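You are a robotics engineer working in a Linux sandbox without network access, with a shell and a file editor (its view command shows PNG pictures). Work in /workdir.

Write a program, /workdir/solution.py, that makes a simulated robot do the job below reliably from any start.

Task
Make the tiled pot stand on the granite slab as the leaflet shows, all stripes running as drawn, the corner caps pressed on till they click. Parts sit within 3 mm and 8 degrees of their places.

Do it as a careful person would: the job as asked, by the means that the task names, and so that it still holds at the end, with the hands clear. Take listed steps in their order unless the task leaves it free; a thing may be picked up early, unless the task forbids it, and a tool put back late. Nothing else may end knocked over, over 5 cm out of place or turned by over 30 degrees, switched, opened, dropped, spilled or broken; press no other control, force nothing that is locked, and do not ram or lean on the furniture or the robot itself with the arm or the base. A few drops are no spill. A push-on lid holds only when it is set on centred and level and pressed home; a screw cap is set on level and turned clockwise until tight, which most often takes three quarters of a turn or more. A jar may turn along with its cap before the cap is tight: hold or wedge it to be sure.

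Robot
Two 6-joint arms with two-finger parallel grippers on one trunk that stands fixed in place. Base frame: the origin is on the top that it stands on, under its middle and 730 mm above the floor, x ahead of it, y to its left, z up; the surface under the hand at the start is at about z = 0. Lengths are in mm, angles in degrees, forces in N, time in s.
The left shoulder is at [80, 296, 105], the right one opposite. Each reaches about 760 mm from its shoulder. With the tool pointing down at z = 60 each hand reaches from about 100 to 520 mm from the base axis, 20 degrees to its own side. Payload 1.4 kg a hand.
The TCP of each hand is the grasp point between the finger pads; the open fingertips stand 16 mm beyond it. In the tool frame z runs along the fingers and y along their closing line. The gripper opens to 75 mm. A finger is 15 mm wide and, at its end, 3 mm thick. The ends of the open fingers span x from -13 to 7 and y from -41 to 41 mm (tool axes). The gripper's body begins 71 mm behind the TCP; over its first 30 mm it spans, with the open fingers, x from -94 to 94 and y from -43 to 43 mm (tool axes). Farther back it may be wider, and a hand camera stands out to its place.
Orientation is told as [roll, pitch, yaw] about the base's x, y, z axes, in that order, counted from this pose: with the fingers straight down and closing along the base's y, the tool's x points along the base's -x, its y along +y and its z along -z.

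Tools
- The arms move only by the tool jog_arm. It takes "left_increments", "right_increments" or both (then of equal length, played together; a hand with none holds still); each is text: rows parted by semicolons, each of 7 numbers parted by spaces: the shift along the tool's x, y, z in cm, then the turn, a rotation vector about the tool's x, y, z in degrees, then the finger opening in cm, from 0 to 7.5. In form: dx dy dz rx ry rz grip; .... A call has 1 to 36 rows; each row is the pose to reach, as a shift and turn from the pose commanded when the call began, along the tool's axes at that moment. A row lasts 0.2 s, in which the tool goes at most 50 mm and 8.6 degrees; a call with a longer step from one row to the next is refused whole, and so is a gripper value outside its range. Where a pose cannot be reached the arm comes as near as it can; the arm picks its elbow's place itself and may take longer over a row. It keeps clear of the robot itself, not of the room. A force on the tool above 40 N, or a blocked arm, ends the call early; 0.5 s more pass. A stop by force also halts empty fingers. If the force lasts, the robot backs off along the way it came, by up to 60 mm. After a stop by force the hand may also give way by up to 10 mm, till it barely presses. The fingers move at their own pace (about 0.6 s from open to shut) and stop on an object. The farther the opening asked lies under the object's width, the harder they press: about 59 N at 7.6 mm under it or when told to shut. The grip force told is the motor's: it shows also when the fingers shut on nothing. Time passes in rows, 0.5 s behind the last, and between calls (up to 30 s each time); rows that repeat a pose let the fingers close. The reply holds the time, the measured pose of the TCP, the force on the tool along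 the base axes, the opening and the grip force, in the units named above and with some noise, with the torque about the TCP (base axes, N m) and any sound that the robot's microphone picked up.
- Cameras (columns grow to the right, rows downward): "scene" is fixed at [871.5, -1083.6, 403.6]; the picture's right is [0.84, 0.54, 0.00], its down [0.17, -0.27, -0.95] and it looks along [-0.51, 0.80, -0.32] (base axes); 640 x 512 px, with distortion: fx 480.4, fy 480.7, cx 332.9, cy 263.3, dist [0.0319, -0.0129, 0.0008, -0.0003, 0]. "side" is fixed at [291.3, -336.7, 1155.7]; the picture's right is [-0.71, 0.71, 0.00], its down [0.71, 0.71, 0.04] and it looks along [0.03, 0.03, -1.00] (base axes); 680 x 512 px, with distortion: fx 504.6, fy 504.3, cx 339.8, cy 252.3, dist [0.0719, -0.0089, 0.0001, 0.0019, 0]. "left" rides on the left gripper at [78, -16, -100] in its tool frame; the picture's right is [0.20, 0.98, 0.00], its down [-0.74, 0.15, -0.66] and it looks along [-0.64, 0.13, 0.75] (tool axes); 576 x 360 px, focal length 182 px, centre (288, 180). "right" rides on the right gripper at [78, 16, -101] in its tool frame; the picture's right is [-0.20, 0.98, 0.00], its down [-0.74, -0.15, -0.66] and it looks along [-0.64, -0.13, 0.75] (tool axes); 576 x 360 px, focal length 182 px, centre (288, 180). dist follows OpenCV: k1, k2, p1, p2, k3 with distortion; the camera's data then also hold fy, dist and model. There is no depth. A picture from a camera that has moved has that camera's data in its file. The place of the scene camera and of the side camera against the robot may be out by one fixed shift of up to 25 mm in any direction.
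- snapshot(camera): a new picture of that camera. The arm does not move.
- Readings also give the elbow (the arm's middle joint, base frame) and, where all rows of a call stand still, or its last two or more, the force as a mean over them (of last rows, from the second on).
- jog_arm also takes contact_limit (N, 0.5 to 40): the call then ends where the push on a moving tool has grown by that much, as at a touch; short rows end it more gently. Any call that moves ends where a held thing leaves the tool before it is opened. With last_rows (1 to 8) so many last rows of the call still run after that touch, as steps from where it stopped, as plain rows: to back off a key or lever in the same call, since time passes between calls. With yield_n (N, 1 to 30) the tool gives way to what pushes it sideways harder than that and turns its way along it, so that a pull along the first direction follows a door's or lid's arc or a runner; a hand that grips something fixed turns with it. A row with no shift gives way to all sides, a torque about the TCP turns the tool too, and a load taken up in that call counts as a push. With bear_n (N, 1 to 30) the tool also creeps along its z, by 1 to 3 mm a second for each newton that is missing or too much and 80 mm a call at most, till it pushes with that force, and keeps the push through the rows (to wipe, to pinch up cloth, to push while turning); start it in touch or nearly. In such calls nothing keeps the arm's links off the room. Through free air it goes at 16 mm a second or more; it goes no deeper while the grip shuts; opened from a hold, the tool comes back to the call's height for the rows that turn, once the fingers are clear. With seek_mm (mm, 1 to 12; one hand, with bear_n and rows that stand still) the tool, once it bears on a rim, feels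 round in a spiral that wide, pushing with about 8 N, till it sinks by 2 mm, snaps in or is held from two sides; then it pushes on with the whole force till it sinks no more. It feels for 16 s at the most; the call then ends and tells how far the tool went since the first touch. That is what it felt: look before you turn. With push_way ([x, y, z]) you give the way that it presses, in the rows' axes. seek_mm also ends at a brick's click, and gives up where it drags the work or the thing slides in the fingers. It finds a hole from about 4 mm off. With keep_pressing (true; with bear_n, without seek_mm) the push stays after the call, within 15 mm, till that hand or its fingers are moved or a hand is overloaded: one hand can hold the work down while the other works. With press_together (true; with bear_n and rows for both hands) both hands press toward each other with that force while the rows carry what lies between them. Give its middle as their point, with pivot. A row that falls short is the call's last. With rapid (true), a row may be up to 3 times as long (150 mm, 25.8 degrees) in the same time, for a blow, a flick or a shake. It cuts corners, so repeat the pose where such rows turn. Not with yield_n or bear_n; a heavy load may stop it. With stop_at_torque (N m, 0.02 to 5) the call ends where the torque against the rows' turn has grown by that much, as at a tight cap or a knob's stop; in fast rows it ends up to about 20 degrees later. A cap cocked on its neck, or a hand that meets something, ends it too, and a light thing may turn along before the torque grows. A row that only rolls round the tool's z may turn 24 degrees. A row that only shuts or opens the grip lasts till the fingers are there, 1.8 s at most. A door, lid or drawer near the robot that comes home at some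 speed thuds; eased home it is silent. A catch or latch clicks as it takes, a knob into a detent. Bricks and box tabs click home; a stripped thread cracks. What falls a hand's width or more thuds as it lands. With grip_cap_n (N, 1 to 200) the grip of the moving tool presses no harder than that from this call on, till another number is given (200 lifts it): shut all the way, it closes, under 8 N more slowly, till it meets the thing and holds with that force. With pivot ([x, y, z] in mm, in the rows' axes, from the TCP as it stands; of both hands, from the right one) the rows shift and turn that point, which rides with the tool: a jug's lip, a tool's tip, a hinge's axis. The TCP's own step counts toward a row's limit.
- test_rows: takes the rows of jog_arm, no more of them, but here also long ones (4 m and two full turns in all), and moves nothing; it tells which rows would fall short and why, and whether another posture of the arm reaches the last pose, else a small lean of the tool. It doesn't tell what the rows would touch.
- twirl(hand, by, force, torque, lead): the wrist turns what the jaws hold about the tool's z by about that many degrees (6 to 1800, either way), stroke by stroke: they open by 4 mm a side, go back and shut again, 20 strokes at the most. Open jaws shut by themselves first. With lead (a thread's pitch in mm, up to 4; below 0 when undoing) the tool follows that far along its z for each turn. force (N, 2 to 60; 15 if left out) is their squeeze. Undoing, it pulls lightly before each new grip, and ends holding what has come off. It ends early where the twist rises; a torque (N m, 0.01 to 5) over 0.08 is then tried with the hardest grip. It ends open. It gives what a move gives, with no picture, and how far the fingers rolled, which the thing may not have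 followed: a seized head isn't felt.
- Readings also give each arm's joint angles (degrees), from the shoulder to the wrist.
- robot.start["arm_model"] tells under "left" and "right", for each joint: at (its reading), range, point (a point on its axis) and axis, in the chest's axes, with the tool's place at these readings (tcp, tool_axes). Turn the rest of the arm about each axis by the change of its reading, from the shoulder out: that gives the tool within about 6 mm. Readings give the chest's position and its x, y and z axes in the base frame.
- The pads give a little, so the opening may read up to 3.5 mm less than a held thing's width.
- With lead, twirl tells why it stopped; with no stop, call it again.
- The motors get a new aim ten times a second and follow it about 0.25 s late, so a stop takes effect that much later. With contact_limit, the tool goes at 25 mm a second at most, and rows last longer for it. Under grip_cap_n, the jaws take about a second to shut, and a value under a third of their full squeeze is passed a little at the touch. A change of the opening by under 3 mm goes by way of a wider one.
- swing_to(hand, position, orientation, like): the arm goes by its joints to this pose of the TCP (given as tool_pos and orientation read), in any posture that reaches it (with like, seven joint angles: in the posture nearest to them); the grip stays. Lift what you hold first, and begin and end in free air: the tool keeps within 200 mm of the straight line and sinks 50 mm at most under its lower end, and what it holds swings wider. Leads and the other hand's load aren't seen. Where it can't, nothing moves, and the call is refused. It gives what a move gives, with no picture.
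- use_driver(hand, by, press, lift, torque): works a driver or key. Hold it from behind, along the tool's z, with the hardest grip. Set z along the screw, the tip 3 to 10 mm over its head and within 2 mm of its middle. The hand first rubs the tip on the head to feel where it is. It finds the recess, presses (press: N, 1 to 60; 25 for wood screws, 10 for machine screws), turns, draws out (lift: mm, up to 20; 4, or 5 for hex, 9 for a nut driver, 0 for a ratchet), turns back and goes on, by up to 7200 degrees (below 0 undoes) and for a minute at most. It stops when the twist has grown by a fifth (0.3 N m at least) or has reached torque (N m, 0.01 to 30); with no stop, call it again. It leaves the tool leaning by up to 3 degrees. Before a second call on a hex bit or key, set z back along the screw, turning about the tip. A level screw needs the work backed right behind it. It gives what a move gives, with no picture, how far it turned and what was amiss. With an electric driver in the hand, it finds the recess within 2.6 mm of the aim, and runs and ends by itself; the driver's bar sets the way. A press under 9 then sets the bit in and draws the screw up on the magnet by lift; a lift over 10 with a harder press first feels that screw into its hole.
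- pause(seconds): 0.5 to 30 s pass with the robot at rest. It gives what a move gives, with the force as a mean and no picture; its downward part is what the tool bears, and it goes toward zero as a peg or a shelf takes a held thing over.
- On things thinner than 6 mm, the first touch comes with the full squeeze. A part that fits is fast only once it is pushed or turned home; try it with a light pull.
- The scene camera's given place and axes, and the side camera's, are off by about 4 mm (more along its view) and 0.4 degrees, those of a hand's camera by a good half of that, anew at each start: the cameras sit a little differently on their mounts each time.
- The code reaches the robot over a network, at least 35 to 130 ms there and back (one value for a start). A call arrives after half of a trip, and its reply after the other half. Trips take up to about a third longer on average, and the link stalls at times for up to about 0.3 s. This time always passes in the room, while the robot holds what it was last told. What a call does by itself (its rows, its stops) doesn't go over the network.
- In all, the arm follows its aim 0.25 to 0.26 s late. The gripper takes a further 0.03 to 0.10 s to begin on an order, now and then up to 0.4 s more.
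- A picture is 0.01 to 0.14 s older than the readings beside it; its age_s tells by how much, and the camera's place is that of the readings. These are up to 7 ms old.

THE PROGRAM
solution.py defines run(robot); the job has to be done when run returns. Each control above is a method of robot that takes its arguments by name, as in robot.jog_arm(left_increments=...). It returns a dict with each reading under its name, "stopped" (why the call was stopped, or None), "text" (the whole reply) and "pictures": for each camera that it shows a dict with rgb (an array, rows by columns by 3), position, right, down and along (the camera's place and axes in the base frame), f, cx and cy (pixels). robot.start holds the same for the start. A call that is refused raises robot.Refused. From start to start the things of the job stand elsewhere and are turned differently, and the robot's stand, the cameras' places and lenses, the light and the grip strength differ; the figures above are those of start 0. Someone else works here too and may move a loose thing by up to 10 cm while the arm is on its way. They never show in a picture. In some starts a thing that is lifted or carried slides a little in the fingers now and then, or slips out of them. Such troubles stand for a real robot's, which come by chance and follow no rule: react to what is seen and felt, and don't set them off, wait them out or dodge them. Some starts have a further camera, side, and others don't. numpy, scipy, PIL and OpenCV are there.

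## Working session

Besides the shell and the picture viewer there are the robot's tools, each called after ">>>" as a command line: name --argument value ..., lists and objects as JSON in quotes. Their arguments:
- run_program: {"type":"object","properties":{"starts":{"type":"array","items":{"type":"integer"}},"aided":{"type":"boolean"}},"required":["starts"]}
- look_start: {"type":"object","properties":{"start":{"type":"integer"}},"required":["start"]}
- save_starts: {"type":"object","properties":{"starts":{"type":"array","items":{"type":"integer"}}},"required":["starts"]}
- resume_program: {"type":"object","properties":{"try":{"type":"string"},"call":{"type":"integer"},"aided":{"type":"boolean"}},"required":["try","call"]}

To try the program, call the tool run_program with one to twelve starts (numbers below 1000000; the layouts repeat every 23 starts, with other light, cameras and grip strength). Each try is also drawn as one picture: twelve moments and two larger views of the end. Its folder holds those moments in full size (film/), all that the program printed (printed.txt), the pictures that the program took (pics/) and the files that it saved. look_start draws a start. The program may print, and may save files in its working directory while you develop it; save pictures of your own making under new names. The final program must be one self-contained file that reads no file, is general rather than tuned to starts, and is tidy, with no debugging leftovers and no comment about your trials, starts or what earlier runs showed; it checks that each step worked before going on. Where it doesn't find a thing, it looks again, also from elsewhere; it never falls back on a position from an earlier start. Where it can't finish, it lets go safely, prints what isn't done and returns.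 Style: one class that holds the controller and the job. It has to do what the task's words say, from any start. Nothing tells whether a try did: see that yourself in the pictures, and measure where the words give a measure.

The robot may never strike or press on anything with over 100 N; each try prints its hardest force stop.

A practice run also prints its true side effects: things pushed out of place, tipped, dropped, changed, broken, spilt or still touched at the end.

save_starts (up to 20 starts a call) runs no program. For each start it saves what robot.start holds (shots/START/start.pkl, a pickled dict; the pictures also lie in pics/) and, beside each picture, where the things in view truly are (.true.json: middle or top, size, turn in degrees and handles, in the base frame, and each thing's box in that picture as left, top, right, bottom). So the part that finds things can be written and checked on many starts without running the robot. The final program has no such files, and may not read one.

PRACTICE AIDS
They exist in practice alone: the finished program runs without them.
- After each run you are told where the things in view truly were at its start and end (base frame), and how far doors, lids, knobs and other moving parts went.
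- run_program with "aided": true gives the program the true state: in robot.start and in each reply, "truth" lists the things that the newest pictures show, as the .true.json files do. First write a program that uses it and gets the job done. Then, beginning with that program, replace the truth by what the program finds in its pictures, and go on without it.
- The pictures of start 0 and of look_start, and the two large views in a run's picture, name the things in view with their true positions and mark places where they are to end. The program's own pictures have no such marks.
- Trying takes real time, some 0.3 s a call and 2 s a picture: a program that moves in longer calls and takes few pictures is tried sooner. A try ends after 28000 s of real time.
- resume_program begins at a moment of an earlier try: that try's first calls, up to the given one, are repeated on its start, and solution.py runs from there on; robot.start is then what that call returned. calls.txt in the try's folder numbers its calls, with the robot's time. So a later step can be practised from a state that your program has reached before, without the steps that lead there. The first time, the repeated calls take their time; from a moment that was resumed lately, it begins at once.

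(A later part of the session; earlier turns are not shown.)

```bash
cd /workdir/dev; cat src/d_motion.py; cat src/f_plan.py
```

```text
# ---------------------------------------------------------------------------- the job
class PotStandBuilder:
    """Sees through the hand cameras, steers both arms by their joints and does the job."""

    def __init__(self, robot):
        self.robot = robot
        self.arms = [Record(name=name, side=side, finger_mount=camera_mount(side), grip=OPEN,
                            lag=np.array([FRICTION, FRICTION]), held=None, sights=[], unsure=True)
                     for name, side in SIDES.items()]
        self.clicks = 0                           # caps that have snapped on and stayed on
        self.lost = None                          # where a part last left the fingers
        self.read(robot.start)
        for arm in self.arms:
            set_model(arm, MODEL)
            arm.command = arm.q.copy()
        self.slab = self.leaflet = None
        self.slab_places, self.misfit = [], 0.0
        self.lookouts = lookout_postures()
        self.parts, self.placed = [], []          # loose in the world's frame, in the slab's
        self.slots = [Record(kind=kind, pose=spin(2, turn) @ flat(*place, SLAB_TOP), failures=0)
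                      for kind, place in QUARTER.items()
                      for turn in range(0, 1 if kind == "centre" else 360, 90)]
        x, y = np.meshgrid(np.arange(-120.0, 860, 30), np.arange(-990.0, 991, 30))
        self.ground = np.c_[x.ravel(), y.ravel(), np.full(x.size, THICKNESS)]
        self.seen, self.interest = np.zeros(len(self.ground)), np.ones(len(self.ground))
        self.footing = list(FEET)                 # places where there is known to be table
        self.active, self.failed_picks = self.arms[0], []
        self.fetches = 0                          # picks in a row that have come to nothing

    # ------------------------------------------------------------------------ moving
    def other(self, arm):
        return self.arms[arm is self.arms[0]]

    def read(self, reply):
        for arm in self.arms:
            tool = shift(*reply[arm.name + "_tool_pos"])
            tool[:3, :3] = Rotation.from_euler(
                "xyz", reply[arm.name + "_orientation"], degrees=True).as_matrix()
            arm.q = solve_joints(arm.side, inverse(shoulder(arm.side)) @ tool @ spin(1, 180))
            arm.angles = list(reply[arm.name + "_joint angles"])
            arm.opening = reply[arm.name + "_gripper_width"]
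            arm.force = np.array(reply[arm.name + "_ft_force"])
            if arm.held is not None and arm.opening < width(arm.held.kind) - 4.5:
                debug("LOST", arm.held.kind, arm.opening, tool[:3, 3])  #dbg
                self.lost, arm.held = tool_pose(arm, arm.q) @ arm.held.pose, None
        heard = str(reply.get("heard"))
        self.clicks += heard.count("snap") - heard.count("pop")
        if reply.get("heard"): debug("heard", heard, self.clicks)  #dbg
        return reply

    def settle(self, arm):
        """Commands the present posture outright, so that the command is known exactly."""
        arm.command = arm.q.copy()
        tool = shoulder(arm.side) @ links(arm.side, arm.command)[3] @ spin(1, 180)
        turn = Rotation.from_matrix(tool[:3, :3]).as_euler("xyz", degrees=True)
        with suppress(self.robot.Refused):
            reply = self.read(self.robot.swing_to(hand=arm.name, position=tool[:3, 3].tolist(),
                                                  orientation=turn.tolist(), like=arm.angles))
            arm.unsure = bool(reply["stopped"])

    def play(self, arm, postures, grips=None, retreat=True, **options):
        """Commands one posture a row; tells whether all rows were played without a stop.

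        Where the robot keeps the arm off itself, the arm goes back a few rows.
        """
        grips = np.full(len(postures), arm.grip) if grips is None else np.array(grips)
        track = np.vstack([arm.command, postures])
        for first in range(0, len(postures), 36):
            batch = postures[first:first + 36]
            steps = to_vector(inverse(links(arm.side, arm.command)[3]) @ links(arm.side, batch)[3])
            rows = np.c_[steps[:, :3] / 10, steps[:, 3:], grips[first:first + 36] / 10]
            text = ";".join(" ".join(f"{value:.4f}" for value in row) for row in rows)
            try:
                reply = self.read(self.robot.jog_arm(**{arm.name + "_increments": text}, **options))
            except self.robot.Refused:
                return False
            if reply["stopped"] or options or any("out of reach" in key for key in reply):
                debug("stopped", arm.name, reply["stopped"], [k + ":" + str(reply[k]) for k in reply if "reach" in k or "seek" in k])  #dbg
                arm.command, arm.unsure = arm.q.copy(), True
                if retreat and "would meet" in reply["text"]:
                    nearest = np.argmin(length(track - arm.q))
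                    self.play(arm, track[nearest::-1][:7], retreat=False)
                return False
            arm.command = batch[-1].copy()
        if track[-12:, 2].min() < STRETCHED and np.ptp(track[-12:, 2]) > 1:
            self.read(self.robot.pause(seconds=1.0))
        return True

    def clearance(self, arm, q, grip=None, held=None, other_q=None):
        """How far an arm in these postures stays from table, leaflet, robot and itself."""
        centres, radii = arm_balls(arm, q)
        grip = arm.grip if grip is None else grip
        floor = np.minimum((centres[..., 2] - radii).min(axis=-1), 3 * guard_room(arm.side, q, grip) - 12)
        tips = finger_corners(grip).reshape(-1, 3)
        if held is not None:
            tips = np.vstack([tips, carry(held.pose, outline(held.kind))])
        centres = np.concatenate([centres, carry(tool_pose(arm, q), tips)], axis=-2)
        radii = np.r_[radii, np.zeros(len(tips))]
        others, sizes = arm_balls(self.other(arm), self.other(arm).q if other_q is None else other_q)
        others, sizes = np.vstack([others, TRUNK[:, :3]]), np.r_[sizes + 20, TRUNK[:, 3]]
        outer = len(BALLS[0]) + 2
        gaps = length(centres[..., outer:, None, :] - others) - radii[outer:, None] - sizes
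        room = np.minimum(floor, gaps.min(axis=(-1, -2)))
        if self.leaflet is not None:
            room = np.minimum(room, (leaflet_distance(centres, self.leaflet) - radii).min(axis=-1))
        return room

    def lowest(self, arm, q):
        """Height of the lowest point of the arm, the fingers and what they hold."""
        tips = finger_corners(arm.grip).reshape(-1, 3)
        if arm.held is not None:
            tips = np.vstack([tips, carry(arm.held.pose, outline(arm.held.kind))])
        centres, radii = arm_balls(arm, q)
        return np.minimum(carry(tool_pose(arm, q), tips)[..., 2].min(axis=-1),
                          (centres[..., 2] - radii + 8).min(axis=-1))

    def route(self, arm, goal, margin=20):
        """A free joint path to the goal, drawn in and raised as far as needed, or None."""
        ends = np.array([arm.command, goal])
        margin = min(margin, self.clearance(arm, ends, held=arm.held).min() - 2)
        floor = min(CARRY_HEIGHT - 8, self.lowest(arm, ends).min() - 2)
        slack = min(0, joint_room(ends).min() - 0.5)
        ends = to_polar(ends)
        best, most = None, max(margin - 8, margin / 2)
        for radius, rise, upright in itertools.product((600, 340, 270, 205), (0, 35, 80), (0, 1)):
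            via = ends.copy()
            via[:, 1] = np.clip(via[:, 1], 190 * upright, radius)
            if upright:
                via[:, 2:5] = to_polar(FOLDED)[2:5] - (50, 0, 0)
            via[:, 2] += rise
            path = from_polar(between([ends[0], *via, ends[1]], 24))
            if joint_room(path).min() > slack and self.lowest(arm, path).min() >= floor:
                room = self.clearance(arm, path, held=arm.held).min()
                if room >= margin:
                    return path
                if room > most:
                    best, most = path, room
        return best

    def follow(self, arm, path):
        """Runs along a joint path; tells whether the arm got to its end."""
        played = self.play(arm, paced(arm.side, path, 36, 7.5))
        miss = to_vector(inverse(tool_pose(arm, arm.q)) @ tool_pose(arm, arm.command))
        if not played or length(miss[:3]) > 20 or length(miss[3:]) > 4:
            debug("follow short", arm.q - path[-1])  #dbg
            arm.unsure = True
            return False
        return True

    def travel(self, arm, goal, margin=20):
        """Moves through free air to a posture; tells whether the arm got there."""
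        self.rise(arm, CARRY_HEIGHT - 6, 8)
        if arm.unsure:
            self.settle(arm)
        path = self.route(arm, goal, margin)
        if path is None: debug("no route", arm.name, arm.command, goal)  #dbg
        return path is not None and self.follow(arm, path)

    def lags(self, arm, way):
        """How far the joints trail their commands while they slide in these ways (+1, -1, 0)."""
        return way * arm.lag[(way < 0).astype(int), np.arange(6)]

    def line(self, arm, start, move, step):
        """Postures that carry the tool along a line, as far as its joints allow, led by their lag.

        They lie step apart, and closer where a joint has far to go.
        """
        path = joints_for(arm, np.array([shift(*part) @ start for part in np.linspace(0, move, 41)]))
        path = path[np.cumprod(joint_room(path) > -1.5, dtype=bool)]
        if len(path) < 2:
            return np.zeros((0, 6))
        slope = np.gradient(path, length(move) / 40, axis=0)
        path += self.lags(arm, np.sign(slope) * (np.abs(slope) > 0.015))
        effort = np.cumsum(np.maximum(1 / step, np.abs(slope).max(axis=1) / 2)) * length(move) / 40
        path = resampled(path, effort, np.linspace(effort[0], effort[-1], int(effort[-1]) + 2))
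        return np.clip(path, JOINT_MIN - 1, JOINT_MAX + 1)

    def rise(self, arm, height=CARRY_HEIGHT, slack=1):
        """Lifts straight up till the lowest point of hand and load is at that height."""
        lift = height - self.lowest(arm, arm.q)
        if lift > slack:
            path = self.line(arm, tool_pose(arm, arm.q), (0, 0, lift), 2.5)
            self.play(arm, np.vstack([arm.q, path[:3], path[4:-1:4], path[-1:]]))

    def descend(self, arm, pose, height, push=0.0):
        """Comes down on a pose with every joint sliding a known way, so that its lag is known.

        The run-up lies height above the pose; the command ends push below it.
        """
        if arm.unsure:
            self.rise(arm)
            self.settle(arm)
        heights = np.r_[np.linspace(height, 0, int(height / 3) + 2), -push]
        path = joints_for(arm, np.array([shift(z=z) @ pose for z in heights]))
        if joint_room(path).min() < -1.5:
            return False
        way = np.where(path[-2] < path[0] - 0.1, -1, 1)
        lag, run_up = self.lags(arm, way), way * np.clip(1.0 - np.abs(path[-2] - path[0]), 0.3, 1)
        tool = tool_pose(arm, arm.q)
        lift = pose[2, 3] + height - tool[2, 3]
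        rows = np.vstack([arm.command, *(self.line(arm, tool, (0, 0, lift), 5) if lift > 3 else ())])
        lead = paced(arm.side, between([rows[-1], path[0] - run_up - lag]), 12, 5)
        rows = np.vstack([rows[1:], lead, path[0] - run_up + lag, path[0] - run_up / 2 + lag,
                          path + lag])
        if not self.play(arm, rows):
            return False
        debug("descend", way * (path[-2] - arm.q), arm.lag[(way < 0).astype(int), np.arange(6)], arm.force)  #dbg
        if not push and arm.force[2] < 3.5 and (tool_pose(arm, arm.q) - pose)[2, 3] < 6:
            back = (way < 0).astype(int), np.arange(6)
            arm.lag[back] = np.clip(arm.lag[back] + 0.55 * way * (path[-2] - arm.q), -0.3, 1.3)
        return True

    def set_grip(self, arm, opening, ease=False):
        """Moves the fingers; with ease, the arm first eases off whatever it presses on."""
        grips = [arm.grip] * 2 * ease + [opening] * 2
        arm.grip = opening
        self.play(arm, np.array([arm.q if ease else arm.command] * len(grips)), grips)

    # ------------------------------------------------------------------------ planning
    def elbow_room(self, arm, q, grip, ignore=None):
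        """How far fingers and gripper stay from the slab and the loose parts."""
        tools = tool_pose(arm, q)
        centres, radii = arm_balls(arm, q)
        points = np.concatenate([carry(tools, finger_skin(grip)), centres], axis=-2)
        radii = np.r_[np.zeros(points.shape[-2] - len(radii)), radii + 3]
        gaps = [box_distance(points, part.pose, half_size(part.kind))
                for part in self.parts if part is not ignore]
        if ignore is None or not self.is_raised(ignore):
            gaps.append(self.slab_gap(points))
        else:                                          # the part lies on the slab
            bare = box_distance(points, self.slab, np.array([SLAB_HALF, SLAB_HALF, SLAB_TOP / 2]))
            gaps += [bare + 2, points[..., 2] + 2]
            gaps += [box_distance(points, part.pose, half_size(part.kind)) + 2
                     for part in self.on_slab() if not overlap(part, ignore) or part.kind != ignore.kind]
        return (np.min(gaps + [points[..., 2] + 20], axis=0) - radii).min(axis=-1)

    def strain(self, arm, tools):
        """Postures for tool poses, and how awkward each is to reach and to lift from."""
        q = joints_for(arm, tools)
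        lifted = joints_for(arm, shift(z=34) @ tools)
        room = np.minimum(joint_room(q), joint_room(lifted))
        stretch = length(tools[..., :2, 3] - arm.base[:2, 3]) / 450
        return q, np.where(room > 2, 8 / np.maximum(room, 2) + stretch ** 2, np.inf)

    def grudge(self, arm, tools):
        """A cost on tool poses near those at which the arm has failed; infinite after three."""
        count = sum(length(to_vector(inverse(tool) @ tools) / (25, 25, 25, 9, 9, 25)) < 1
                    for tried, tool in self.failed_picks if tried is arm)
        return np.where(count < 3, 25 * count, np.inf)

    def pick_costs(self, arm, part):
        """What each of the part's grasps costs where it lies; infinite where it is barred."""
        poses, costs = grasps(part.kind)
        q, strain = self.strain(arm, part.pose @ poses)
        costs = costs + strain + (np.inf if part.upright else 0)
        able = np.isfinite(costs)
        if able.any():
            grip = width(part.kind) + 7
            room = self.clearance(arm, q[able], grip, other_q=PARKED)
            near = self.elbow_room(arm, q[able], grip, part)
            costs[able] += np.where((room > 2) & (near > 1),
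                                    20 / np.maximum(room, 2) + 6 / np.maximum(near, 1), np.inf)
        return costs

    def slot_costs(self, arm, kind, poses):
        """For each grasp the cost of its best free slot, with that slot and the part's turn."""
        slots = [slot for slot in self.slots if slot.kind == kind]
        turns = symmetries(kind)
        places = np.array([slot.pose @ turns for slot in slots]).reshape(-1, 4, 4)
        q, costs = self.strain(arm, self.slab @ places[:, None] @ poses)
        costs += 1.5 * np.repeat([slot.failures for slot in slots], len(turns))[:, None]
        tilt = -np.degrees(np.arcsin(poses[:, 2, 0]))
        costs[:, (tilt > 35) | (tilt < -29) | (np.abs(poses[:, 0, 3]) > 45)] = np.inf
        if kind == "grey":
            costs += 2 * np.abs(poses[:, 1, 1])      # the fingers have more room along the stripes
        able = np.isfinite(costs)
        if able.any():
            room = self.clearance(arm, q[able], width(kind), other_q=PARKED)
            costs[able] += np.where(room > 8, 40 / np.maximum(room, 8), np.inf)
        best = costs.argmin(axis=0)
        return costs.min(axis=0), [(slots[index // len(turns)], places[index]) for index in best]

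    def free_spot(self, arm, kind, grasp):
        """The best free place on the table to set a part down for the next grasp, or None."""
        middle = self.ground[(self.seen > 0.3) & (self.ground[:, 0] > 100) & (self.inland(self.ground) > 15)]
        yaws = np.arange(0, 360, 30)
        spots = np.reshape([flat(x, y, yaw) for x, y, _ in middle for yaw in yaws], (-1, 4, 4))
        q, costs = self.strain(arm, spots @ grasp)
        spots, q, costs = (one[np.isfinite(costs)] for one in (spots, q, costs))
        gap = self.table_room(kind, spots)
        spots, q, costs = (one[gap > 12] for one in (spots, q, costs + 60 / np.maximum(gap, 12)))
        onward = 30 + length(spots[:, :3, 3] - self.slab[:3, 3]) / 30
        poses, own = grasps(kind)
        for taker in self.arms:
            ending = own + self.slot_costs(taker, kind, poses)[0]
            chosen = np.argsort(ending)[:54 if kind == "cap" else 12]
            for index in chosen[np.isfinite(ending[chosen])]:
                onward = np.minimum(onward, ending[index] + self.strain(taker, spots @ poses[index])[1])
        for index in np.argsort(costs + onward)[:200]:
            if (self.clearance(arm, q[index], width(kind), other_q=PARKED) > 5
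                    and self.elbow_room(arm, q[index], width(kind) + 14) > 3):
                return spots[index], costs[index] + onward[index]
        return None, np.inf

    def table_room(self, kind, spots, ignore=None):
        """How far a part at these spots would lie from everything else."""
        points = carry(spots, outline(kind) + (0, 0, THICKNESS / 2))
        gaps = [box_distance(points, part.pose, half_size(part.kind))
                for part in self.parts if part is not ignore]
        gaps += [length(points[..., :2] - foot) - 120 for foot in FEET]
        gaps += [self.slab_gap(points) - 5, leaflet_distance(points, self.leaflet) - 30]
        return np.minimum(np.min(gaps, axis=(0, -1)), 40)

    def choose_pick(self, kind):
        """The best (arm, part, grasp): straight to a slot if it can be, else by the table."""
        poses, options = grasps(kind)[0], []
        for arm in self.arms:
            ending = self.slot_costs(arm, kind, poses)[0]
            for part in self.loose(kind):
                costs = self.pick_costs(arm, part) + (arm is not self.active)
                costs += np.where(np.isfinite(ending), ending, 50) + self.grudge(arm, part.pose @ poses)
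                costs -= 100 * self.is_raised(part)    # one that lies on the slab is in the way
                options += [(costs[index], arm, part, poses[index], np.isfinite(ending[index]))
                            for index in np.argsort(costs)[:4] if np.isfinite(costs[index])]
        for cost, arm, part, grasp, direct in sorted(options, key=lambda option: option[0])[:10]:
            if direct or self.free_spot(arm, kind, grasp)[0] is not None:
                debug("choose", kind, arm.name, part.pose[:2, 3], "tilt", float(180 - lean(grasp)), float(cost))  #dbg
                return arm, part, grasp
        return None

    def poke_costs(self, arm, part, offset=np.eye(4), move=(0, 0, 0)):
        """What each way costs of setting the shut fingertips at a part and sliding them."""
        poses, costs = pokes()
        start, leeway = levelled(part.pose) @ offset @ poses, 8 if self.is_raised(part) else 3
        for tools in (start, shift(*move) @ start):
            q, strain = self.strain(arm, tools)
            costs = costs + strain / 2 + np.nan_to_num(np.maximum(48 - q[:, 2], 0)) / 2.5
            able = np.isfinite(costs)
            if not able.any():
                return costs
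            room = self.clearance(arm, q[able], 0, other_q=PARKED)
            room = np.minimum(room, self.elbow_room(arm, q[able], 0, part) + leeway)
            costs[able] += np.where(room > 1, 10 / np.maximum(room, 1), np.inf)
        return costs + self.grudge(arm, start)

    def awkwardness(self, part, spots):
        """How ill a part would lie at these spots: far off, beside the robot or close to other things."""
        far = np.maximum(self.reach_to(spots[..., :3, 3]) - EASY_REACH, 0)
        back = np.maximum(200 - spots[..., 0, 3], 0) + 4 * np.maximum(-self.inland(spots[..., :3, 3]), 0)
        return far * (1 + far / 120) / 5 + back / 8 + (40 - self.table_room(part.kind, spots, part)) / 4

    def shoves(self, part):
        """Yields (cost, offset, move) for the pushes and drags that leave a part lying better."""
        if part.upright:                               # a drag across its top tips it over
            for move in np.outer((28, -28), part.pose[:3, 1]):
                cost = self.awkwardness(part, (shift(*move) @ part.pose)[None])[0]
                yield cost - 100, shift(z=width(part.kind) - THICKNESS), move
            return
        lying, shares = levelled(part.pose, 0), np.linspace(0, 1, 15)[:, None]
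        for way, offset, run_up, farthest, cost in strokes(part.kind):
            if run_up and self.is_raised(part):
                continue
            way = lying[:3, :3] @ way
            moves = shares * way * farthest
            spots = np.array([shift(*move) @ lying for move in moves])
            room = self.table_room(part.kind, spots, part)
            costs = self.awkwardness(part, spots) + length(moves) / 30
            costs[np.minimum.accumulate(room) < min(room[0], 2) - 2] += 20
            best = 3 + np.argmin(costs[3:])
            if costs[best] < costs[0] + 3:
                yield cost + costs[best] - costs[0], offset, moves[best] + run_up * way

    def choose_shove(self, parts):
        """The best (arm, part, poke, move) to bring a part to where it can be grasped, or None."""
        options, poses = [], pokes()[0]
        for part in parts:
            for cost, offset, move in self.shoves(part):
                skin = carry(offset @ poses, finger_skin(0))
                gap = box_distance(skin, np.eye(4), half_size(part.kind)).min(axis=1)
                for arm in self.arms:
                    costs = (self.poke_costs(arm, part, offset, move) / 2 + cost
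                             + np.maximum(4 - gap, 0))
                    options.append((costs.min(), arm, part, offset @ poses[costs.argmin()], move))
        best = min(options, key=lambda option: option[0], default=(np.inf,))
        return best[1:] if np.isfinite(best[0]) else None
```

```bash
cd /workdir/dev; cat src/e_look.py
```

```text
    # ------------------------------------------------------------------------ looking
    def look(self, arm):
        picture = self.robot.snapshot(camera=arm.name)["pictures"][arm.name]
        told = shift(*picture["position"])
        axes = np.transpose([picture[axis] for axis in ("right", "down", "along")])
        told[:3, :3] = Rotation.from_matrix(axes).as_matrix()
        arm.q = solve_joints(arm.side, inverse(shoulder(arm.side)) @ told
                             @ inverse(camera_mount(arm.side)))
        view = Record(arm=arm, q=arm.q.copy(), other_q=self.other(arm).q.copy(),
                      held=arm.held, opening=arm.opening, image=picture["rgb"])
        view.call = _DBG.n  #dbg
        self.situate(view)
        return view

    def situate(self, view):
        """Works out from the arm's model where a picture was taken, and the table's shade."""
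        view.tool = tool_pose(view.arm, view.q)
        view.camera = view.tool @ view.arm.mount
        view.clear = hand_mask(view.arm.mount, view.opening)
        top, valid = top_view(view, below(view, 0), 8.0, 280)
        colours = top[valid] if valid.any() else view.image[view.clear > 0]
        grey = colours.mean(axis=1)
        dark = colours[grey <= np.percentile(grey, 60)]
        view.table = float(np.median(dark.mean(axis=1)))
        view.tint = dark.mean(axis=0) / dark.mean()

    def in_sight(self, view, points):
        """Which points a view shows, past the arms, the mast and the leaflet."""
        eye = view.camera[:3, 3]
        seen = sample(view.clear, project(carry(inverse(view.camera), points))) > 0.99
        own, own_sizes = arm_balls(view.arm, view.q)
        others, sizes = arm_balls(self.other(view.arm), view.other_q)
        gripper = len(BALLS[3])
        centres = np.vstack([own[:-gripper], others, TRUNK[:, :3]])
        radii = np.r_[own_sizes[:-gripper], sizes, TRUNK[:, 3]]
        seen &= (segment_distance(centres[:, None], eye, points) > radii[:, None] - 8).all(axis=0)
        if self.leaflet is not None:
            rays = eye + np.linspace(0.05, 1, 20)[:, None, None] * (points - eye)
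            seen &= leaflet_distance(rays, self.leaflet).min(axis=0) > 0
        return seen

    def visit(self, arm, worth, margin=20):
        """Goes to the most worthwhile lookout that it can reach and takes a picture there."""
        order = np.argsort(-worth)[:150]
        order = order[worth[order] > 0]
        for index in order[self.clearance(arm, self.lookouts[order]) > margin][:12]:
            if self.travel(arm, self.lookouts[index], margin):
                return self.look(arm)
        return None

    # ------------------------------------------------------------------------ calibrating
    def note_slab(self, view):
        """Takes a view of the bare slab as a measurement for the arm's model."""
        fit = find_slab(view)
        if fit is None:
            return
        seen = view.camera @ fit.pose
        place = np.r_[seen[:2, 3], heading(seen)]
        self.slab_places = self.slab_places or [place]
        quarter = 90 * round((self.slab_places[-1][2] - place[2]) / 90)
        axes = np.kron(np.eye(2), spin(2, quarter)[:3, :3])
        spread = axes.T @ inverse(fit.information) @ axes
        spread += np.diag(np.square([0.8, 0.8, 0.8, 0.13, 0.13, 0.13]))
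        sight = Record(q=view.q, pose=fit.pose @ spin(2, quarter), place=len(self.slab_places) - 1,
                       weight=inverse(np.linalg.cholesky(spread)))
        view.arm.sights.append(sight)
        misfit, places, models = self.misfit, self.slab_places, [arm.model for arm in self.arms]
        self.adjust_models()
        if self.misfit > misfit + 22:                  # the slab has been moved
            debug("slab moved", self.misfit - misfit)  #dbg
            self.slab_places = places + [place + (0, 0, quarter)]
            sight.place += 1
            for arm, model in zip(self.arms, models):
                set_model(arm, model)
            self.adjust_models()

    def adjust_models(self):
        """Fits both arms' models and the slab's places to all views of the slab."""
        def misses(arm, model, places):
            set_model(arm, model)
            found = [(model - MODEL) / MODEL_SPREAD]
            if arm.sights:
                q, poses, weights, index = (np.array([getattr(sight, key) for sight in arm.sights])
                                            for key in ("q", "pose", "weight", "place"))
                slabs = np.array([flat(*place) for place in places.reshape(-1, 3)])[index]
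                miss = to_vector(inverse(tool_pose(arm, q) @ arm.mount @ poses) @ slabs)
                found += list(np.einsum("nij,nj->ni", weights, miss))
            return np.concatenate(found)

        def all_misses(values):
            *models, places = np.split(values, (len(MODEL), 2 * len(MODEL)))
            return np.concatenate([misses(arm, model, places)
                                   for arm, model in zip(self.arms, models)])

        values = np.concatenate([arm.model for arm in self.arms] + self.slab_places)
        for _ in range(2):
            miss = all_misses(values)
            slope = np.transpose([(all_misses(values + step) - miss) / 0.01
                                  for step in 0.01 * np.eye(len(values))])
            change = np.zeros(len(values))
            for _ in range(6):
                weighted = slope.T / np.sqrt(1 + ((miss + slope @ change) / 2) ** 2)
                change = -np.linalg.solve(weighted @ slope + 1e-6 * np.eye(len(values)),
                                          weighted @ miss)
            values = values + change
        self.misfit = np.sum(8 * (np.sqrt(1 + (all_misses(values) / 2) ** 2) - 1))
        self.slab_places = list(values[2 * len(MODEL):].reshape(-1, 3))
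        self.slab = flat(*self.slab_places[-1])
        debug("models", len(self.arms[0].sights), len(self.arms[1].sights), float(self.misfit))  #dbg

    def fit_fingers(self, arm, views):
        """Finds where the camera truly sits from the dark fingers in its pictures."""
        image = np.percentile([view.image for view in views], 88, axis=0).astype(np.float32)
        still = Record(image=image, clear=np.ones(PICTURE, np.float32))
        fit = fit_pose(still, inverse(camera_mount(arm.side)), finger_edges(views[-1].opening),
                       (5, 5, 5, 0.01, 0.01, 0.01), (10, 8, 5, 3, 2))
        debug("fingers", fit.share, (inverse(fit.pose) - camera_mount(arm.side))[:3, 3])  #dbg
        if fit.share > 0.6:
            arm.finger_mount = inverse(fit.pose)
            set_model(arm, arm.model)

    def fold(self, arm):
        """Draws an arm in and up where it stands, then turns it inward."""
        corners = [arm.command, np.r_[arm.command[0], FOLDED[1:5], arm.command[5]],
                   np.r_[FOLDED[:5], -110]]
        self.follow(arm, from_polar(between(to_polar(np.array(corners)))))

    def look_round(self):
        """The first pictures, from folded postures that need no knowledge of the room."""
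        views = []
        for arm in self.arms:
            self.fold(arm)
            self.settle(arm)
        for azimuth in (35, 15, 50):
            for arm in self.arms:
                for roll in (-110, -55, 0, 55, 110):
                    self.follow(arm, between([arm.command, np.r_[azimuth, FOLDED[1:5], roll]]))
                    views.append(self.look(arm))
                self.fit_fingers(arm, views[-5:])
                for view in views[-5:]:
                    self.situate(view)
                    self.note_slab(view)
            if self.slab is not None:
                for view in views:
                    self.situate(view)
                self.leaflet = find_leaflet(views, self.slab)
                if self.leaflet is not None:
                    return views
        raise RuntimeError("the slab or the leaflet is not to be seen")

    def park(self, arm):
        """Takes an arm up out of the other's way; tells whether it is there."""
        return length(arm.command - PARKED) < 1 or self.travel(arm, PARKED)

    def take_over(self, arm):
        """Makes way for an arm to work."""
        self.park(self.other(arm))
        self.active = arm
        return arm

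    def calibrate(self, arm):
        """Views the slab from unlike postures, which shows how the arm truly stands."""
        points = carry(self.slab, np.array([(x, y, SLAB_TOP) for x in (-90, -30, 30, 90)
                                            for y in (-90, -30, 30, 90)]))
        scale = np.array([40, 35, 40, 25, 20, 70])
        views = []
        while len(views) < 14 and len(arm.sights) < 9 + (len(views) < 6) * 99:
            sharp = sharpness(arm, self.lookouts, points)
            tried = [sight.q for sight in arm.sights] + [view.q for view in views] + [FOLDED]
            novelty = length((self.lookouts[:, None] - tried) / scale).min(axis=1)
            worth = (sharp > 0).mean(axis=1) ** 2 * np.minimum(sharp.mean(axis=1), 0.7) * novelty
            view = self.visit(arm, worth, 50 if len(arm.sights) < 3 else 35)
            if view is None:
                break
            views.append(view)
            self.note_slab(view)
        return views

    def survey(self):
        """Finds slab and leaflet, calibrates both arms and notes the parts seen meanwhile."""
        views = self.look_round()
        for arm in sorted(self.arms, key=lambda arm: -len(arm.sights)):
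            views += self.calibrate(self.take_over(arm))
        for view in views:
            self.situate(view)
        leaflet = find_leaflet(views, self.slab)
        self.leaflet = self.leaflet if leaflet is None else leaflet
        self.footing += [(self.leaflet @ shift(y=y))[:2, 3] for y in (-150, 150)]
        for view in views:
            self.note_parts(view)

    # ------------------------------------------------------------------------ finding parts
    def slab_gap(self, points):
        return box_distance(points, self.slab, np.array([SLAB_HALF, SLAB_HALF, PIN_TOP / 2]))

    def on_slab(self):
        """The placed parts, in the world's frame."""
        return [Record(kind=part.kind, pose=self.slab @ part.pose) for part in self.placed]

    def is_raised(self, part):
        """Whether a loose part lies on the slab rather than on the table."""
        return part.pose[2, 3] > 3 and self.slab_gap(carry(part.pose, outline(part.kind))).min() < 5

    def is_placed(self, view, part):
        """Whether what a view shows as a loose part may just be one of the placed ones."""
        if part.kind == "strip":
            return lines_up(view, part, [one for one in self.on_slab() if one.kind in ("strip", "centre")])
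        seen = along_ray(view, part.pose, SLAB_TOP)
        return any(HALF[one.kind] == HALF[part.kind] and length((one.pose - seen)[:2, 3]) < 9
                   for one in self.on_slab())

    def is_stray(self, view, part):
        """Whether what a view shows on the slab can truly be a loose part that rests there."""
        lying = [one for one in self.loose(part.kind) if not self.is_raised(one)]
        return (part.sharpness > 0.55 and self.is_raised(part) and part.pose[2, 3] < 36
                and carry(part.pose, outline(part.kind))[:, 2].min() > -7
                and not self.is_placed(view, part) and not lines_up(view, part, lying))

    def is_off_slab(self, view, part):
        """Whether what a view shows as a part on the table is nothing that belongs to the slab."""
        inner = carry(levelled(part.pose, THICKNESS), 0.7 * outline(part.kind))
        return self.slab_gap(inner).min() > 0 and not self.is_placed(view, part)

    def inland(self, points):
        """How far points lie inside the area that is known to be table."""
        lying = [part.pose[:2, 3] for part in self.parts if part.sharpness > 0.4]
        return depth_in_hull(points, self.footing + lying + [self.slab[:2, 3]])

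    def drop(self, part):
        self.parts = [known for known in self.parts if known is not part]

    def reach_to(self, points):
        """How far points lie from the nearer shoulder, as seen from above."""
        return np.min([length(points[..., :2] - arm.base[:2, 3]) for arm in self.arms], axis=0)

    def is_plausible(self, view, part, share=0.6):
        """Whether a view can have shown that share of a part where it seems to lie, within reach."""
        corners = carry(part.pose, 0.7 * outline(part.kind) + (0, 0, THICKNESS))
        return (self.in_sight(view, corners).mean() >= share
                and self.reach_to(corners).min() < FULL_REACH)

    def note(self, part):
        """Adds a part to the known ones, unless something has been seen there more sharply."""
        rivals = [known for known in self.parts if overlap(known, part)]
        if all(part.sharpness > min(0.85 * known.sharpness, 0.7) for known in rivals):
            self.parts = [known for known in self.parts if not overlap(known, part)] + [part]

    def note_parts(self, view, span=400, stray=None):
        """Adds the loose parts on the table, and those of the stray kind on the slab."""
        shown = self.in_sight(view, self.ground) & (
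            np.abs(self.ground - view.camera[:3, 3])[:, :2].max(axis=1) < span - 60)
        self.seen = np.maximum(self.seen, shown * sharpness(view.arm, view.q[None], self.ground)[0])
        for part in find_parts(view, below(view, 0), span):
            if self.is_off_slab(view, part) and self.is_plausible(view, part):
                self.note(part)
        if stray:
            for part in self.glimpses(view, stray, self.slab, 250, self.parts):
                self.note(part)
            for part in find_strays(view, self.slab, stray):
                if self.is_stray(view, part) and self.is_plausible(view, part):
                    self.note(part)

    def glimpses(self, view, kind, plane, span, known):
        """The parts of a kind, but for the known ones, that a view shows on the table if only in part."""
        return [part for part in find_parts(view, plane, span, kind)
                if self.is_off_slab(view, part) and self.is_plausible(view, part, 0.2)
                and not any(overlap(part, other) for other in known)]

    def follow_up(self, view, kind):
        """Takes a second look, from elsewhere, at what a view shows only in part or from afar."""
        arm, postures = view.arm, self.lookouts
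        for glimpse in self.glimpses(view, kind, below(view, 0), 520, self.parts)[:3]:
            corners = carry(glimpse.pose, 1.3 * outline(kind) + (0, 0, THICKNESS))
            closer = self.visit(arm, sharpness(arm, postures, corners).min(axis=1))
            part = closer and self.find_near(closer, glimpse)
            debug("glimpse", kind, glimpse.pose[:2, 3], part and part.pose[:2, 3])  #dbg
            if part and length((part.pose - glimpse.pose)[:2, 3]) < 45:
                return self.note(part)

    def loose(self, kind):
        return [part for part in self.parts if part.kind == kind]

    def doubt(self, pose):
        """Marks the surroundings of a place as worth another look."""
        near = length(self.ground[:, :2] - pose[:2, 3]) < 140
        self.seen[near], self.interest[near] = 0, 5

    def search(self, kind):
        """Looks over what it has not yet seen well, till it knows one more such part."""
        weight = (self.interest * (leaflet_distance(self.ground, self.leaflet) > 5)
                  * (self.reach_to(self.ground) < FULL_REACH - 30))
        weight /= 1 + (length(self.ground - self.slab[:3, 3]) / 330) ** 4
        known, wanted = len(self.loose(kind)), 0.45
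        for _ in range(14):
            cells = np.flatnonzero(weight * (wanted - self.seen) > 0.002)
            if not len(cells):
                break
            sharp = [np.minimum(sharpness(arm, self.lookouts, self.ground[cells]), wanted)
                     for arm in self.arms]
            gains = [(np.maximum(one - np.maximum(self.seen[cells], 0.2), 0) @ weight[cells])
                     * (1.3 if arm is self.active else 1) for arm, one in zip(self.arms, sharp)]
            index = int(np.argmax([gain.max() for gain in gains]))
            arm = self.take_over(self.arms[index])
            view = self.visit(arm, gains[index])
            if view is None:
                weight[cells] *= np.where(sharp[index][gains[index].argmax()] > 0.2, 0.3, 1)
                continue
            self.note_parts(view)
            if len(self.loose(kind)) <= known:
                self.follow_up(view, kind)
            weight *= np.where(sharpness(arm, view.q[None], self.ground)[0] > 0.3, 0.4, 1)
            debug("search", kind, arm.name, float(gains[index].max()), len(self.parts))  #dbg
            if len(self.loose(kind)) > known:
                return
        self.seen = np.minimum(self.seen, 0.31)       # the next search begins afresh
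        self.search_slab(kind)

    def search_slab(self, kind):
        """Looks over the slab from several sides for a part that has fallen on it, or into place."""
        known, placed = len(self.loose(kind)), len(self.placed)
        for view, slab in self.overlook_slab(self.take_over(self.nearest_arm()), 5):
            for slot in self.slots:
                if slot.kind == kind and slot.failures and self.judge(view, slab, kind, slot.pose).seated:
                    self.fill(slot, slot.pose)
            self.note_parts(view, 300, kind)
            if len(self.loose(kind)) <= known and len(self.placed) == placed:
                self.follow_up(view, kind)
            debug("search slab", kind, len(self.parts))  #dbg
            if len(self.loose(kind)) > known or len(self.placed) > placed:
                return
```

```bash
cd /workdir/dev; sed -n 1,250p src/g_work.py
```

```text
    # ------------------------------------------------------------------------ measuring
    def sight_part(self, view, part, slack):
        """Measures a known part anew in a close view; tells whether it still lies about there."""
        kind, raised = part.kind, self.is_raised(part)
        spread = (slack, slack, *((3, 3, 3) if raised else (2, 0.4, 0.4)), 0.01 if kind == "cap" else slack)
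        guess = part.pose if raised else levelled(part.pose, 0)
        found = fit_part(view, kind, guess, spread, (slack + 2, 4, 2.5, 1.5))
        debug("part", part.kind, to_vector(inverse(part.pose) @ found.pose), "z", float(found.pose[2, 3]), float(found.share), float(found.likeness))  #dbg
        double = raised and any(part is known for known in self.parts) and self.is_placed(view, found)
        if found.share < 0.45 or found.likeness < (0.5 if found.share > 0.8 else 0.7) or double:
            found = None if raised else self.find_near(view, part)
        if found is None:
            self.drop(part)
            self.doubt(part.pose)
            self.note_parts(view, 300, kind if raised else None)
            return False
        moved = length((found.pose - part.pose)[:2, 3])
        found.pose = max(found.pose @ symmetries(kind), key=lambda pose: pose[:3, 0] @ guess[:3, 0])
        part.pose, part.sharpness, part.upright = found.pose, found.sharpness, found.upright
        return moved < 25

    def find_near(self, view, part):
        """The part as a view shows it on the table some way from its known place, or None."""
        found = self.glimpses(view, part.kind, levelled(part.pose, 0), 100 + int(1.2 * HALF[part.kind][0]),
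                              [known for known in self.parts if known is not part])
        debug("near", [(one.pose[:2, 3], one.upright, float(one.share)) for one in found])  #dbg
        return min(found, key=lambda one: length((one.pose - part.pose)[:2, 3]), default=None)

    def sight_held(self, view):
        """How the part lies in the tool's frame; it may have slid or swung between the pads."""
        held = view.arm.held
        tight = (2.5, 0.5, 0.7, 0.3, 0.4, 0.5) if held.kind == "strip" else (2.5, 1, 1, 0.4, 1, 0.8)
        firm, free = (fit_part(view, held.kind, view.tool @ held.pose, spread, reaches,
                               pivot=inverse(held.pose) @ shift(z=TIP - 3))
                      for spread, reaches in ((tight, (5, 3, 2, 1.5)),
                                              ((6, 1, 3, 0.6, 7, 0.8), (10, 7, 4, 2.5, 1.5))))
        debug("held", to_vector(inverse(view.tool) @ firm.pose @ inverse(held.pose)), float(firm.share), to_vector(inverse(view.tool) @ free.pose @ inverse(held.pose)), float(free.share), float(firm.likeness))  #dbg
        poor, gain = {"cap": (0.45, 0.35), "strip": (0.6, 0.25)}.get(held.kind, (1, 0.12))
        if firm.share < poor and free.share > firm.share + gain:
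            held.pose = inverse(view.tool) @ free.pose
            return held.pose
        return inverse(view.tool) @ firm.pose

    def sight_slab(self, view, guess, slack):
        """The slab's pose as this view has it, wherever it may have been moved; or None."""
        fit = fit_slab(view, guess, self.placed, (slack, slack, 1 + slack / 3, 0.4, 0.4, slack / 3),
                       (slack + 1, 3, 2, 1.5))
        debug("slab", to_vector(inverse(guess) @ view.camera @ fit.pose), fit.count, float(fit.share), getattr(fit, "groups", 0))  #dbg
        if not fit.sound:
            other = find_slab(view, self.placed, heading(guess) + np.arange(-36, 37, 6), 60)
            debug("slab sought", other and (to_vector(inverse(guess) @ view.camera @ other.pose), other.count, other.share, other.groups))  #dbg
            if other is not None and other.count >= fit.count:
                fit = other
            elif fit.share < 0.7 or fit.count < 50:
                return None
        self.slab = levelled(view.camera @ fit.pose, 0)
        return view.camera @ fit.pose

    def sight_inlaid(self, view, part, slack):
        """Measures a part on the slab anew by the slab itself; tells whether that is in view."""
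        place = inverse(self.slab) @ part.pose
        slab = self.sight_slab(view, self.slab, slack)
        if slab is not None:
            part.pose = slab @ place
        return slab is not None

    def overlook_slab(self, arm, tries=5):
        """Yields views from above the slab, each from elsewhere, with the slab's pose in them."""
        points = carry(self.slab, np.array([(x, y, SLAB_TOP) for x in (-100, 0, 100)
                                            for y in (-100, 0, 100)]))
        sharp = sharpness(arm, self.lookouts, points)
        worth = (sharp > 0).mean(axis=1) ** 2 * np.minimum(sharp, 0.8).mean(axis=1)
        for _ in range(tries):
            view = self.visit(arm, worth)
            if view is None:
                return
            worth *= np.minimum(length((self.lookouts - view.q) / (40, 35, 40, 25, 20, 70)) / 1.5, 1)
            slab = self.sight_slab(view, self.slab, 6)
            if slab is not None:
                yield view, slab

    # ------------------------------------------------------------------------ fetching
    def approach(self, arm, part, hold, sight):
        """Brings the tool above its hold on a part and looks; tells whether the part is there."""
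        hover = [joints_for(arm, shift(z=z) @ part.pose @ hold) for z in (44, 34)]
        there = (self.travel(arm, next((q for q in hover if joint_room(q) > 1), hover[-1]))
                 and sight(self.look(arm), part, 6))
        if not there:
            self.failed_picks.append((arm, part.pose @ hold))
        return there

    def pick(self, arm, part, grasp):
        """Takes a loose part up, once the fingers are seen to stand right beside it."""
        self.take_over(arm)
        size, q = width(part.kind), joints_for(arm, part.pose @ grasp)
        self.rise(arm, CARRY_HEIGHT - 6, 8)
        arm.grip = next((size + extra for extra in (20, 13)
                         if self.elbow_room(arm, q, size + extra, part) > 5), size + 7)
        if not self.approach(arm, part, grasp, self.sight_part) or part.upright:
            return
        if self.elbow_room(arm, joints_for(arm, part.pose @ grasp), size + 7, part) < -1.5:
            debug("no room")  #dbg
            return
        trim = np.zeros(3)
        for leeway in (1, 1.2, 1.5, 2, 0):
            if not leeway or not self.descend(arm, shift(*trim) @ part.pose @ grasp, 16):
                self.failed_picks.append((arm, part.pose @ grasp))
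                return
            view = self.look(arm)
            if not self.sight_part(view, part, 3) or part.upright:
                return
            miss = ((view.tool - part.pose @ grasp) @ (0, 0, TIP, 1))[:3]
            debug("pick miss", miss, arm.force)  #dbg
            if length(miss[:2]) < 3 * leeway and abs(miss[2] + 0.5) < 1.3 * leeway:
                break
            trim = np.clip(trim - 0.4 * (miss + (0, 0, 0.5)), -3, 3)
        self.set_grip(arm, size - 8)
        debug("closed", arm.opening)  #dbg
        if not -3.5 < arm.opening - size < 1.5:
            self.failed_picks.append((arm, part.pose @ grasp))
            self.set_grip(arm, size + 10)
            return
        self.drop(part)
        self.footing.append(part.pose[:2, 3])
        self.fetches = 0
        off = to_vector(inverse(tool_pose(arm, arm.q)) @ part.pose @ grasp)
        off[1::2] = 0                                  # the pads centre and square the part
        tries = 2 if not self.is_raised(part) else 0 if part.kind == "cap" else 1
        arm.held = Record(kind=part.kind, pose=from_vector(off) @ inverse(grasp), tries=tries)
        self.rise(arm)

    def press(self, arm, part, poke, push, move, sight):
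        """Sets the shut fingertips on a part, bears down and slides them by move."""
        self.take_over(arm)
        self.rise(arm, CARRY_HEIGHT - 6, 8)
        arm.grip = 0.0
        before = part.pose
        if (not self.approach(arm, part, inverse(before) @ levelled(before) @ poke, sight)
                or length((part.pose - before)[:2, 3]) > 15):
            return False
        tool = levelled(part.pose) @ poke
        if self.descend(arm, tool, 14, push) and np.any(move):
            self.play(arm, self.line(arm, shift(z=-push) @ tool, move, 3 + length(move) / 25))
        debug("pressed", arm.force, (inverse(tool) @ tool_pose(arm, arm.q))[:3, 3], (tool_pose(arm, arm.q) - tool)[:3, 3], move)  #dbg
        self.rise(arm)
        return True

    def shove(self, arm, part, poke, move):
        """Moves a part over the table with the shut fingertips and looks where it has gone."""
        debug("shove", part.kind, arm.name, part.pose[:2, 3], move, float(180 - lean(poke)), (poke @ shift(z=TIP))[:3, 3])  #dbg
        tool = levelled(part.pose) @ poke
        if self.press(arm, part, poke, 3, move, self.sight_part):
            self.failed_picks.append((arm, tool))
            part.pose = shift(*move * (1 - RUN_UP / length(move))) @ levelled(part.pose, 0)
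            self.rise(arm, 80)
            self.sight_part(self.look(arm), part, 6)

    def prod(self, part, push, move=(0, 0, 0)):
        """Presses a part on the slab with whichever arm is best placed."""
        costs = [self.poke_costs(arm, part, move=move) + 3 * (arm is not self.active) for arm in self.arms]
        which, index = np.unravel_index(np.argmin(costs), np.shape(costs))
        if np.isfinite(np.min(costs)):
            self.press(self.arms[which], part, pokes()[0][index], push, move, self.sight_inlaid)

    def fetch(self, kind):
        """One step toward having a part of this kind in a hand; one that defies the fingers is moved."""
        pick, shove = self.choose_pick(kind), None
        self.fetches += 1
        if pick is None or self.fetches % 4 == 0:
            shove = self.choose_shove(self.loose(kind) if pick is None else [pick[1]])
        if shove is not None:
            self.fetches = 0
            self.shove(*shove)
        elif pick is not None:
            self.pick(*pick)
        else:
            self.fetches = 0
            self.search(kind)

    # ------------------------------------------------------------------------ placing
    def release(self, arm, pose, inserted=False):
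        """Lets go of a part that is to stand at this pose."""
        kind, arm.held = arm.held.kind, None
        tool = tool_pose(arm, arm.q)  #dbg
        self.set_grip(arm, width(kind) + 8, ease=True)
        debug("opened", arm.opening, (tool_pose(arm, arm.q) - tool)[:3, 3])  #dbg
        self.rise(arm)
        self.parts.append(loose_part(kind, pose, inserted=inserted))

    def sightings(self, arm, place):
        """Brings the held part over a place, and yields (view, where it is seen, where it is to go)."""
        slab = self.slab
        hover = shift(z=CARRY_HEIGHT - SLAB_TOP) @ slab @ place @ inverse(arm.held.pose)
        if not self.travel(arm, joints_for(arm, hover)):
            return
        for slack in (6,) + (2,) * 9:
            if arm.held is None:
                return
            view = self.look(arm)
            seen = view.tool @ self.sight_held(view)
            slab = self.sight_slab(view, slab, slack)
            if slab is None:
                next(self.overlook_slab(arm), None)
                return
            debug("MISS", arm.held.kind, slack, to_vector(inverse(slab @ place) @ seen), arm.force)  #dbg
            if length((seen - slab @ place)[:2, 3]) > 20:
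                return
            yield view, seen, slab @ place

    def is_hemmed_in(self, held, place):
        """Whether fingers that opened with the part at this place would meet its neighbours."""
        fingers = carry(place @ inverse(held.pose), finger_skin(width(held.kind) + 8))
        return any(box_distance(fingers, part.pose, half_size(part.kind)).min() < 1
                   for part in self.placed)

    def let_in(self, arm, place):
        """Lets a tile slip into its field from just above it, with the fingertips over the joints.

        Fingers that opened inside a joint would lever a strip off its pins.
        """
        half = HALF[arm.held.kind][0]
        tips = np.array([(x, y, TIP) for x in (TIP_BACK, TIP_FRONT) for y in (-half, half)])
        for count, (view, seen, goal) in enumerate(self.sightings(arm, place)):
            off = to_vector(inverse(goal) @ seen)
            skew = np.abs(off[:2]).max() + half * abs(np.radians(off[5]))
            gap = carry(inverse(goal) @ view.tool, tips)[:, 2].min() - THICKNESS
            debug("let in", float(skew), float(gap))  #dbg
            if skew < 0.85 + 0.15 * count and 0.6 < gap < 4:
                return self.release(arm, self.slab @ place, inserted=True)
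            grasp = inverse(seen) @ view.tool
            lift = THICKNESS + 2 - carry(grasp, tips)[:, 2].min()
            self.descend(arm, goal @ shift(z=lift) @ grasp, 9)

    def has_entered(self, view, kind, seen, goal, misses):
        """Whether the held part, seen at this pose, has gone down over its pins or between its ribs."""
        off = to_vector(inverse(goal) @ seen)
        aside, height = length(off[:2]), off[2]
        if kind == "cap":                 # too small for its distance to be told by its size
            aside = min(aside, length((along_ray(view, seen, goal[2, 3] + 1) - goal)[:2, 3]))
            return self.clicks > self.count("cap") or height < 4.6 and aside < 2.8
        if kind == "strip":               # a fingertip may meet the rib before the strip is down
            perched = height + DOWEL * abs(np.radians(off[4])) < 6.3 and aside < 2.3
        else:
            perched = misses > 0 and height < 7 and aside < 1.5
        return perched or height < 4.6 and aside < 2.8

    def insert(self, arm, place):
        """Lines the held part up over its place, lowers it and lets go only once it has gone in."""
        kind = arm.held.kind
```

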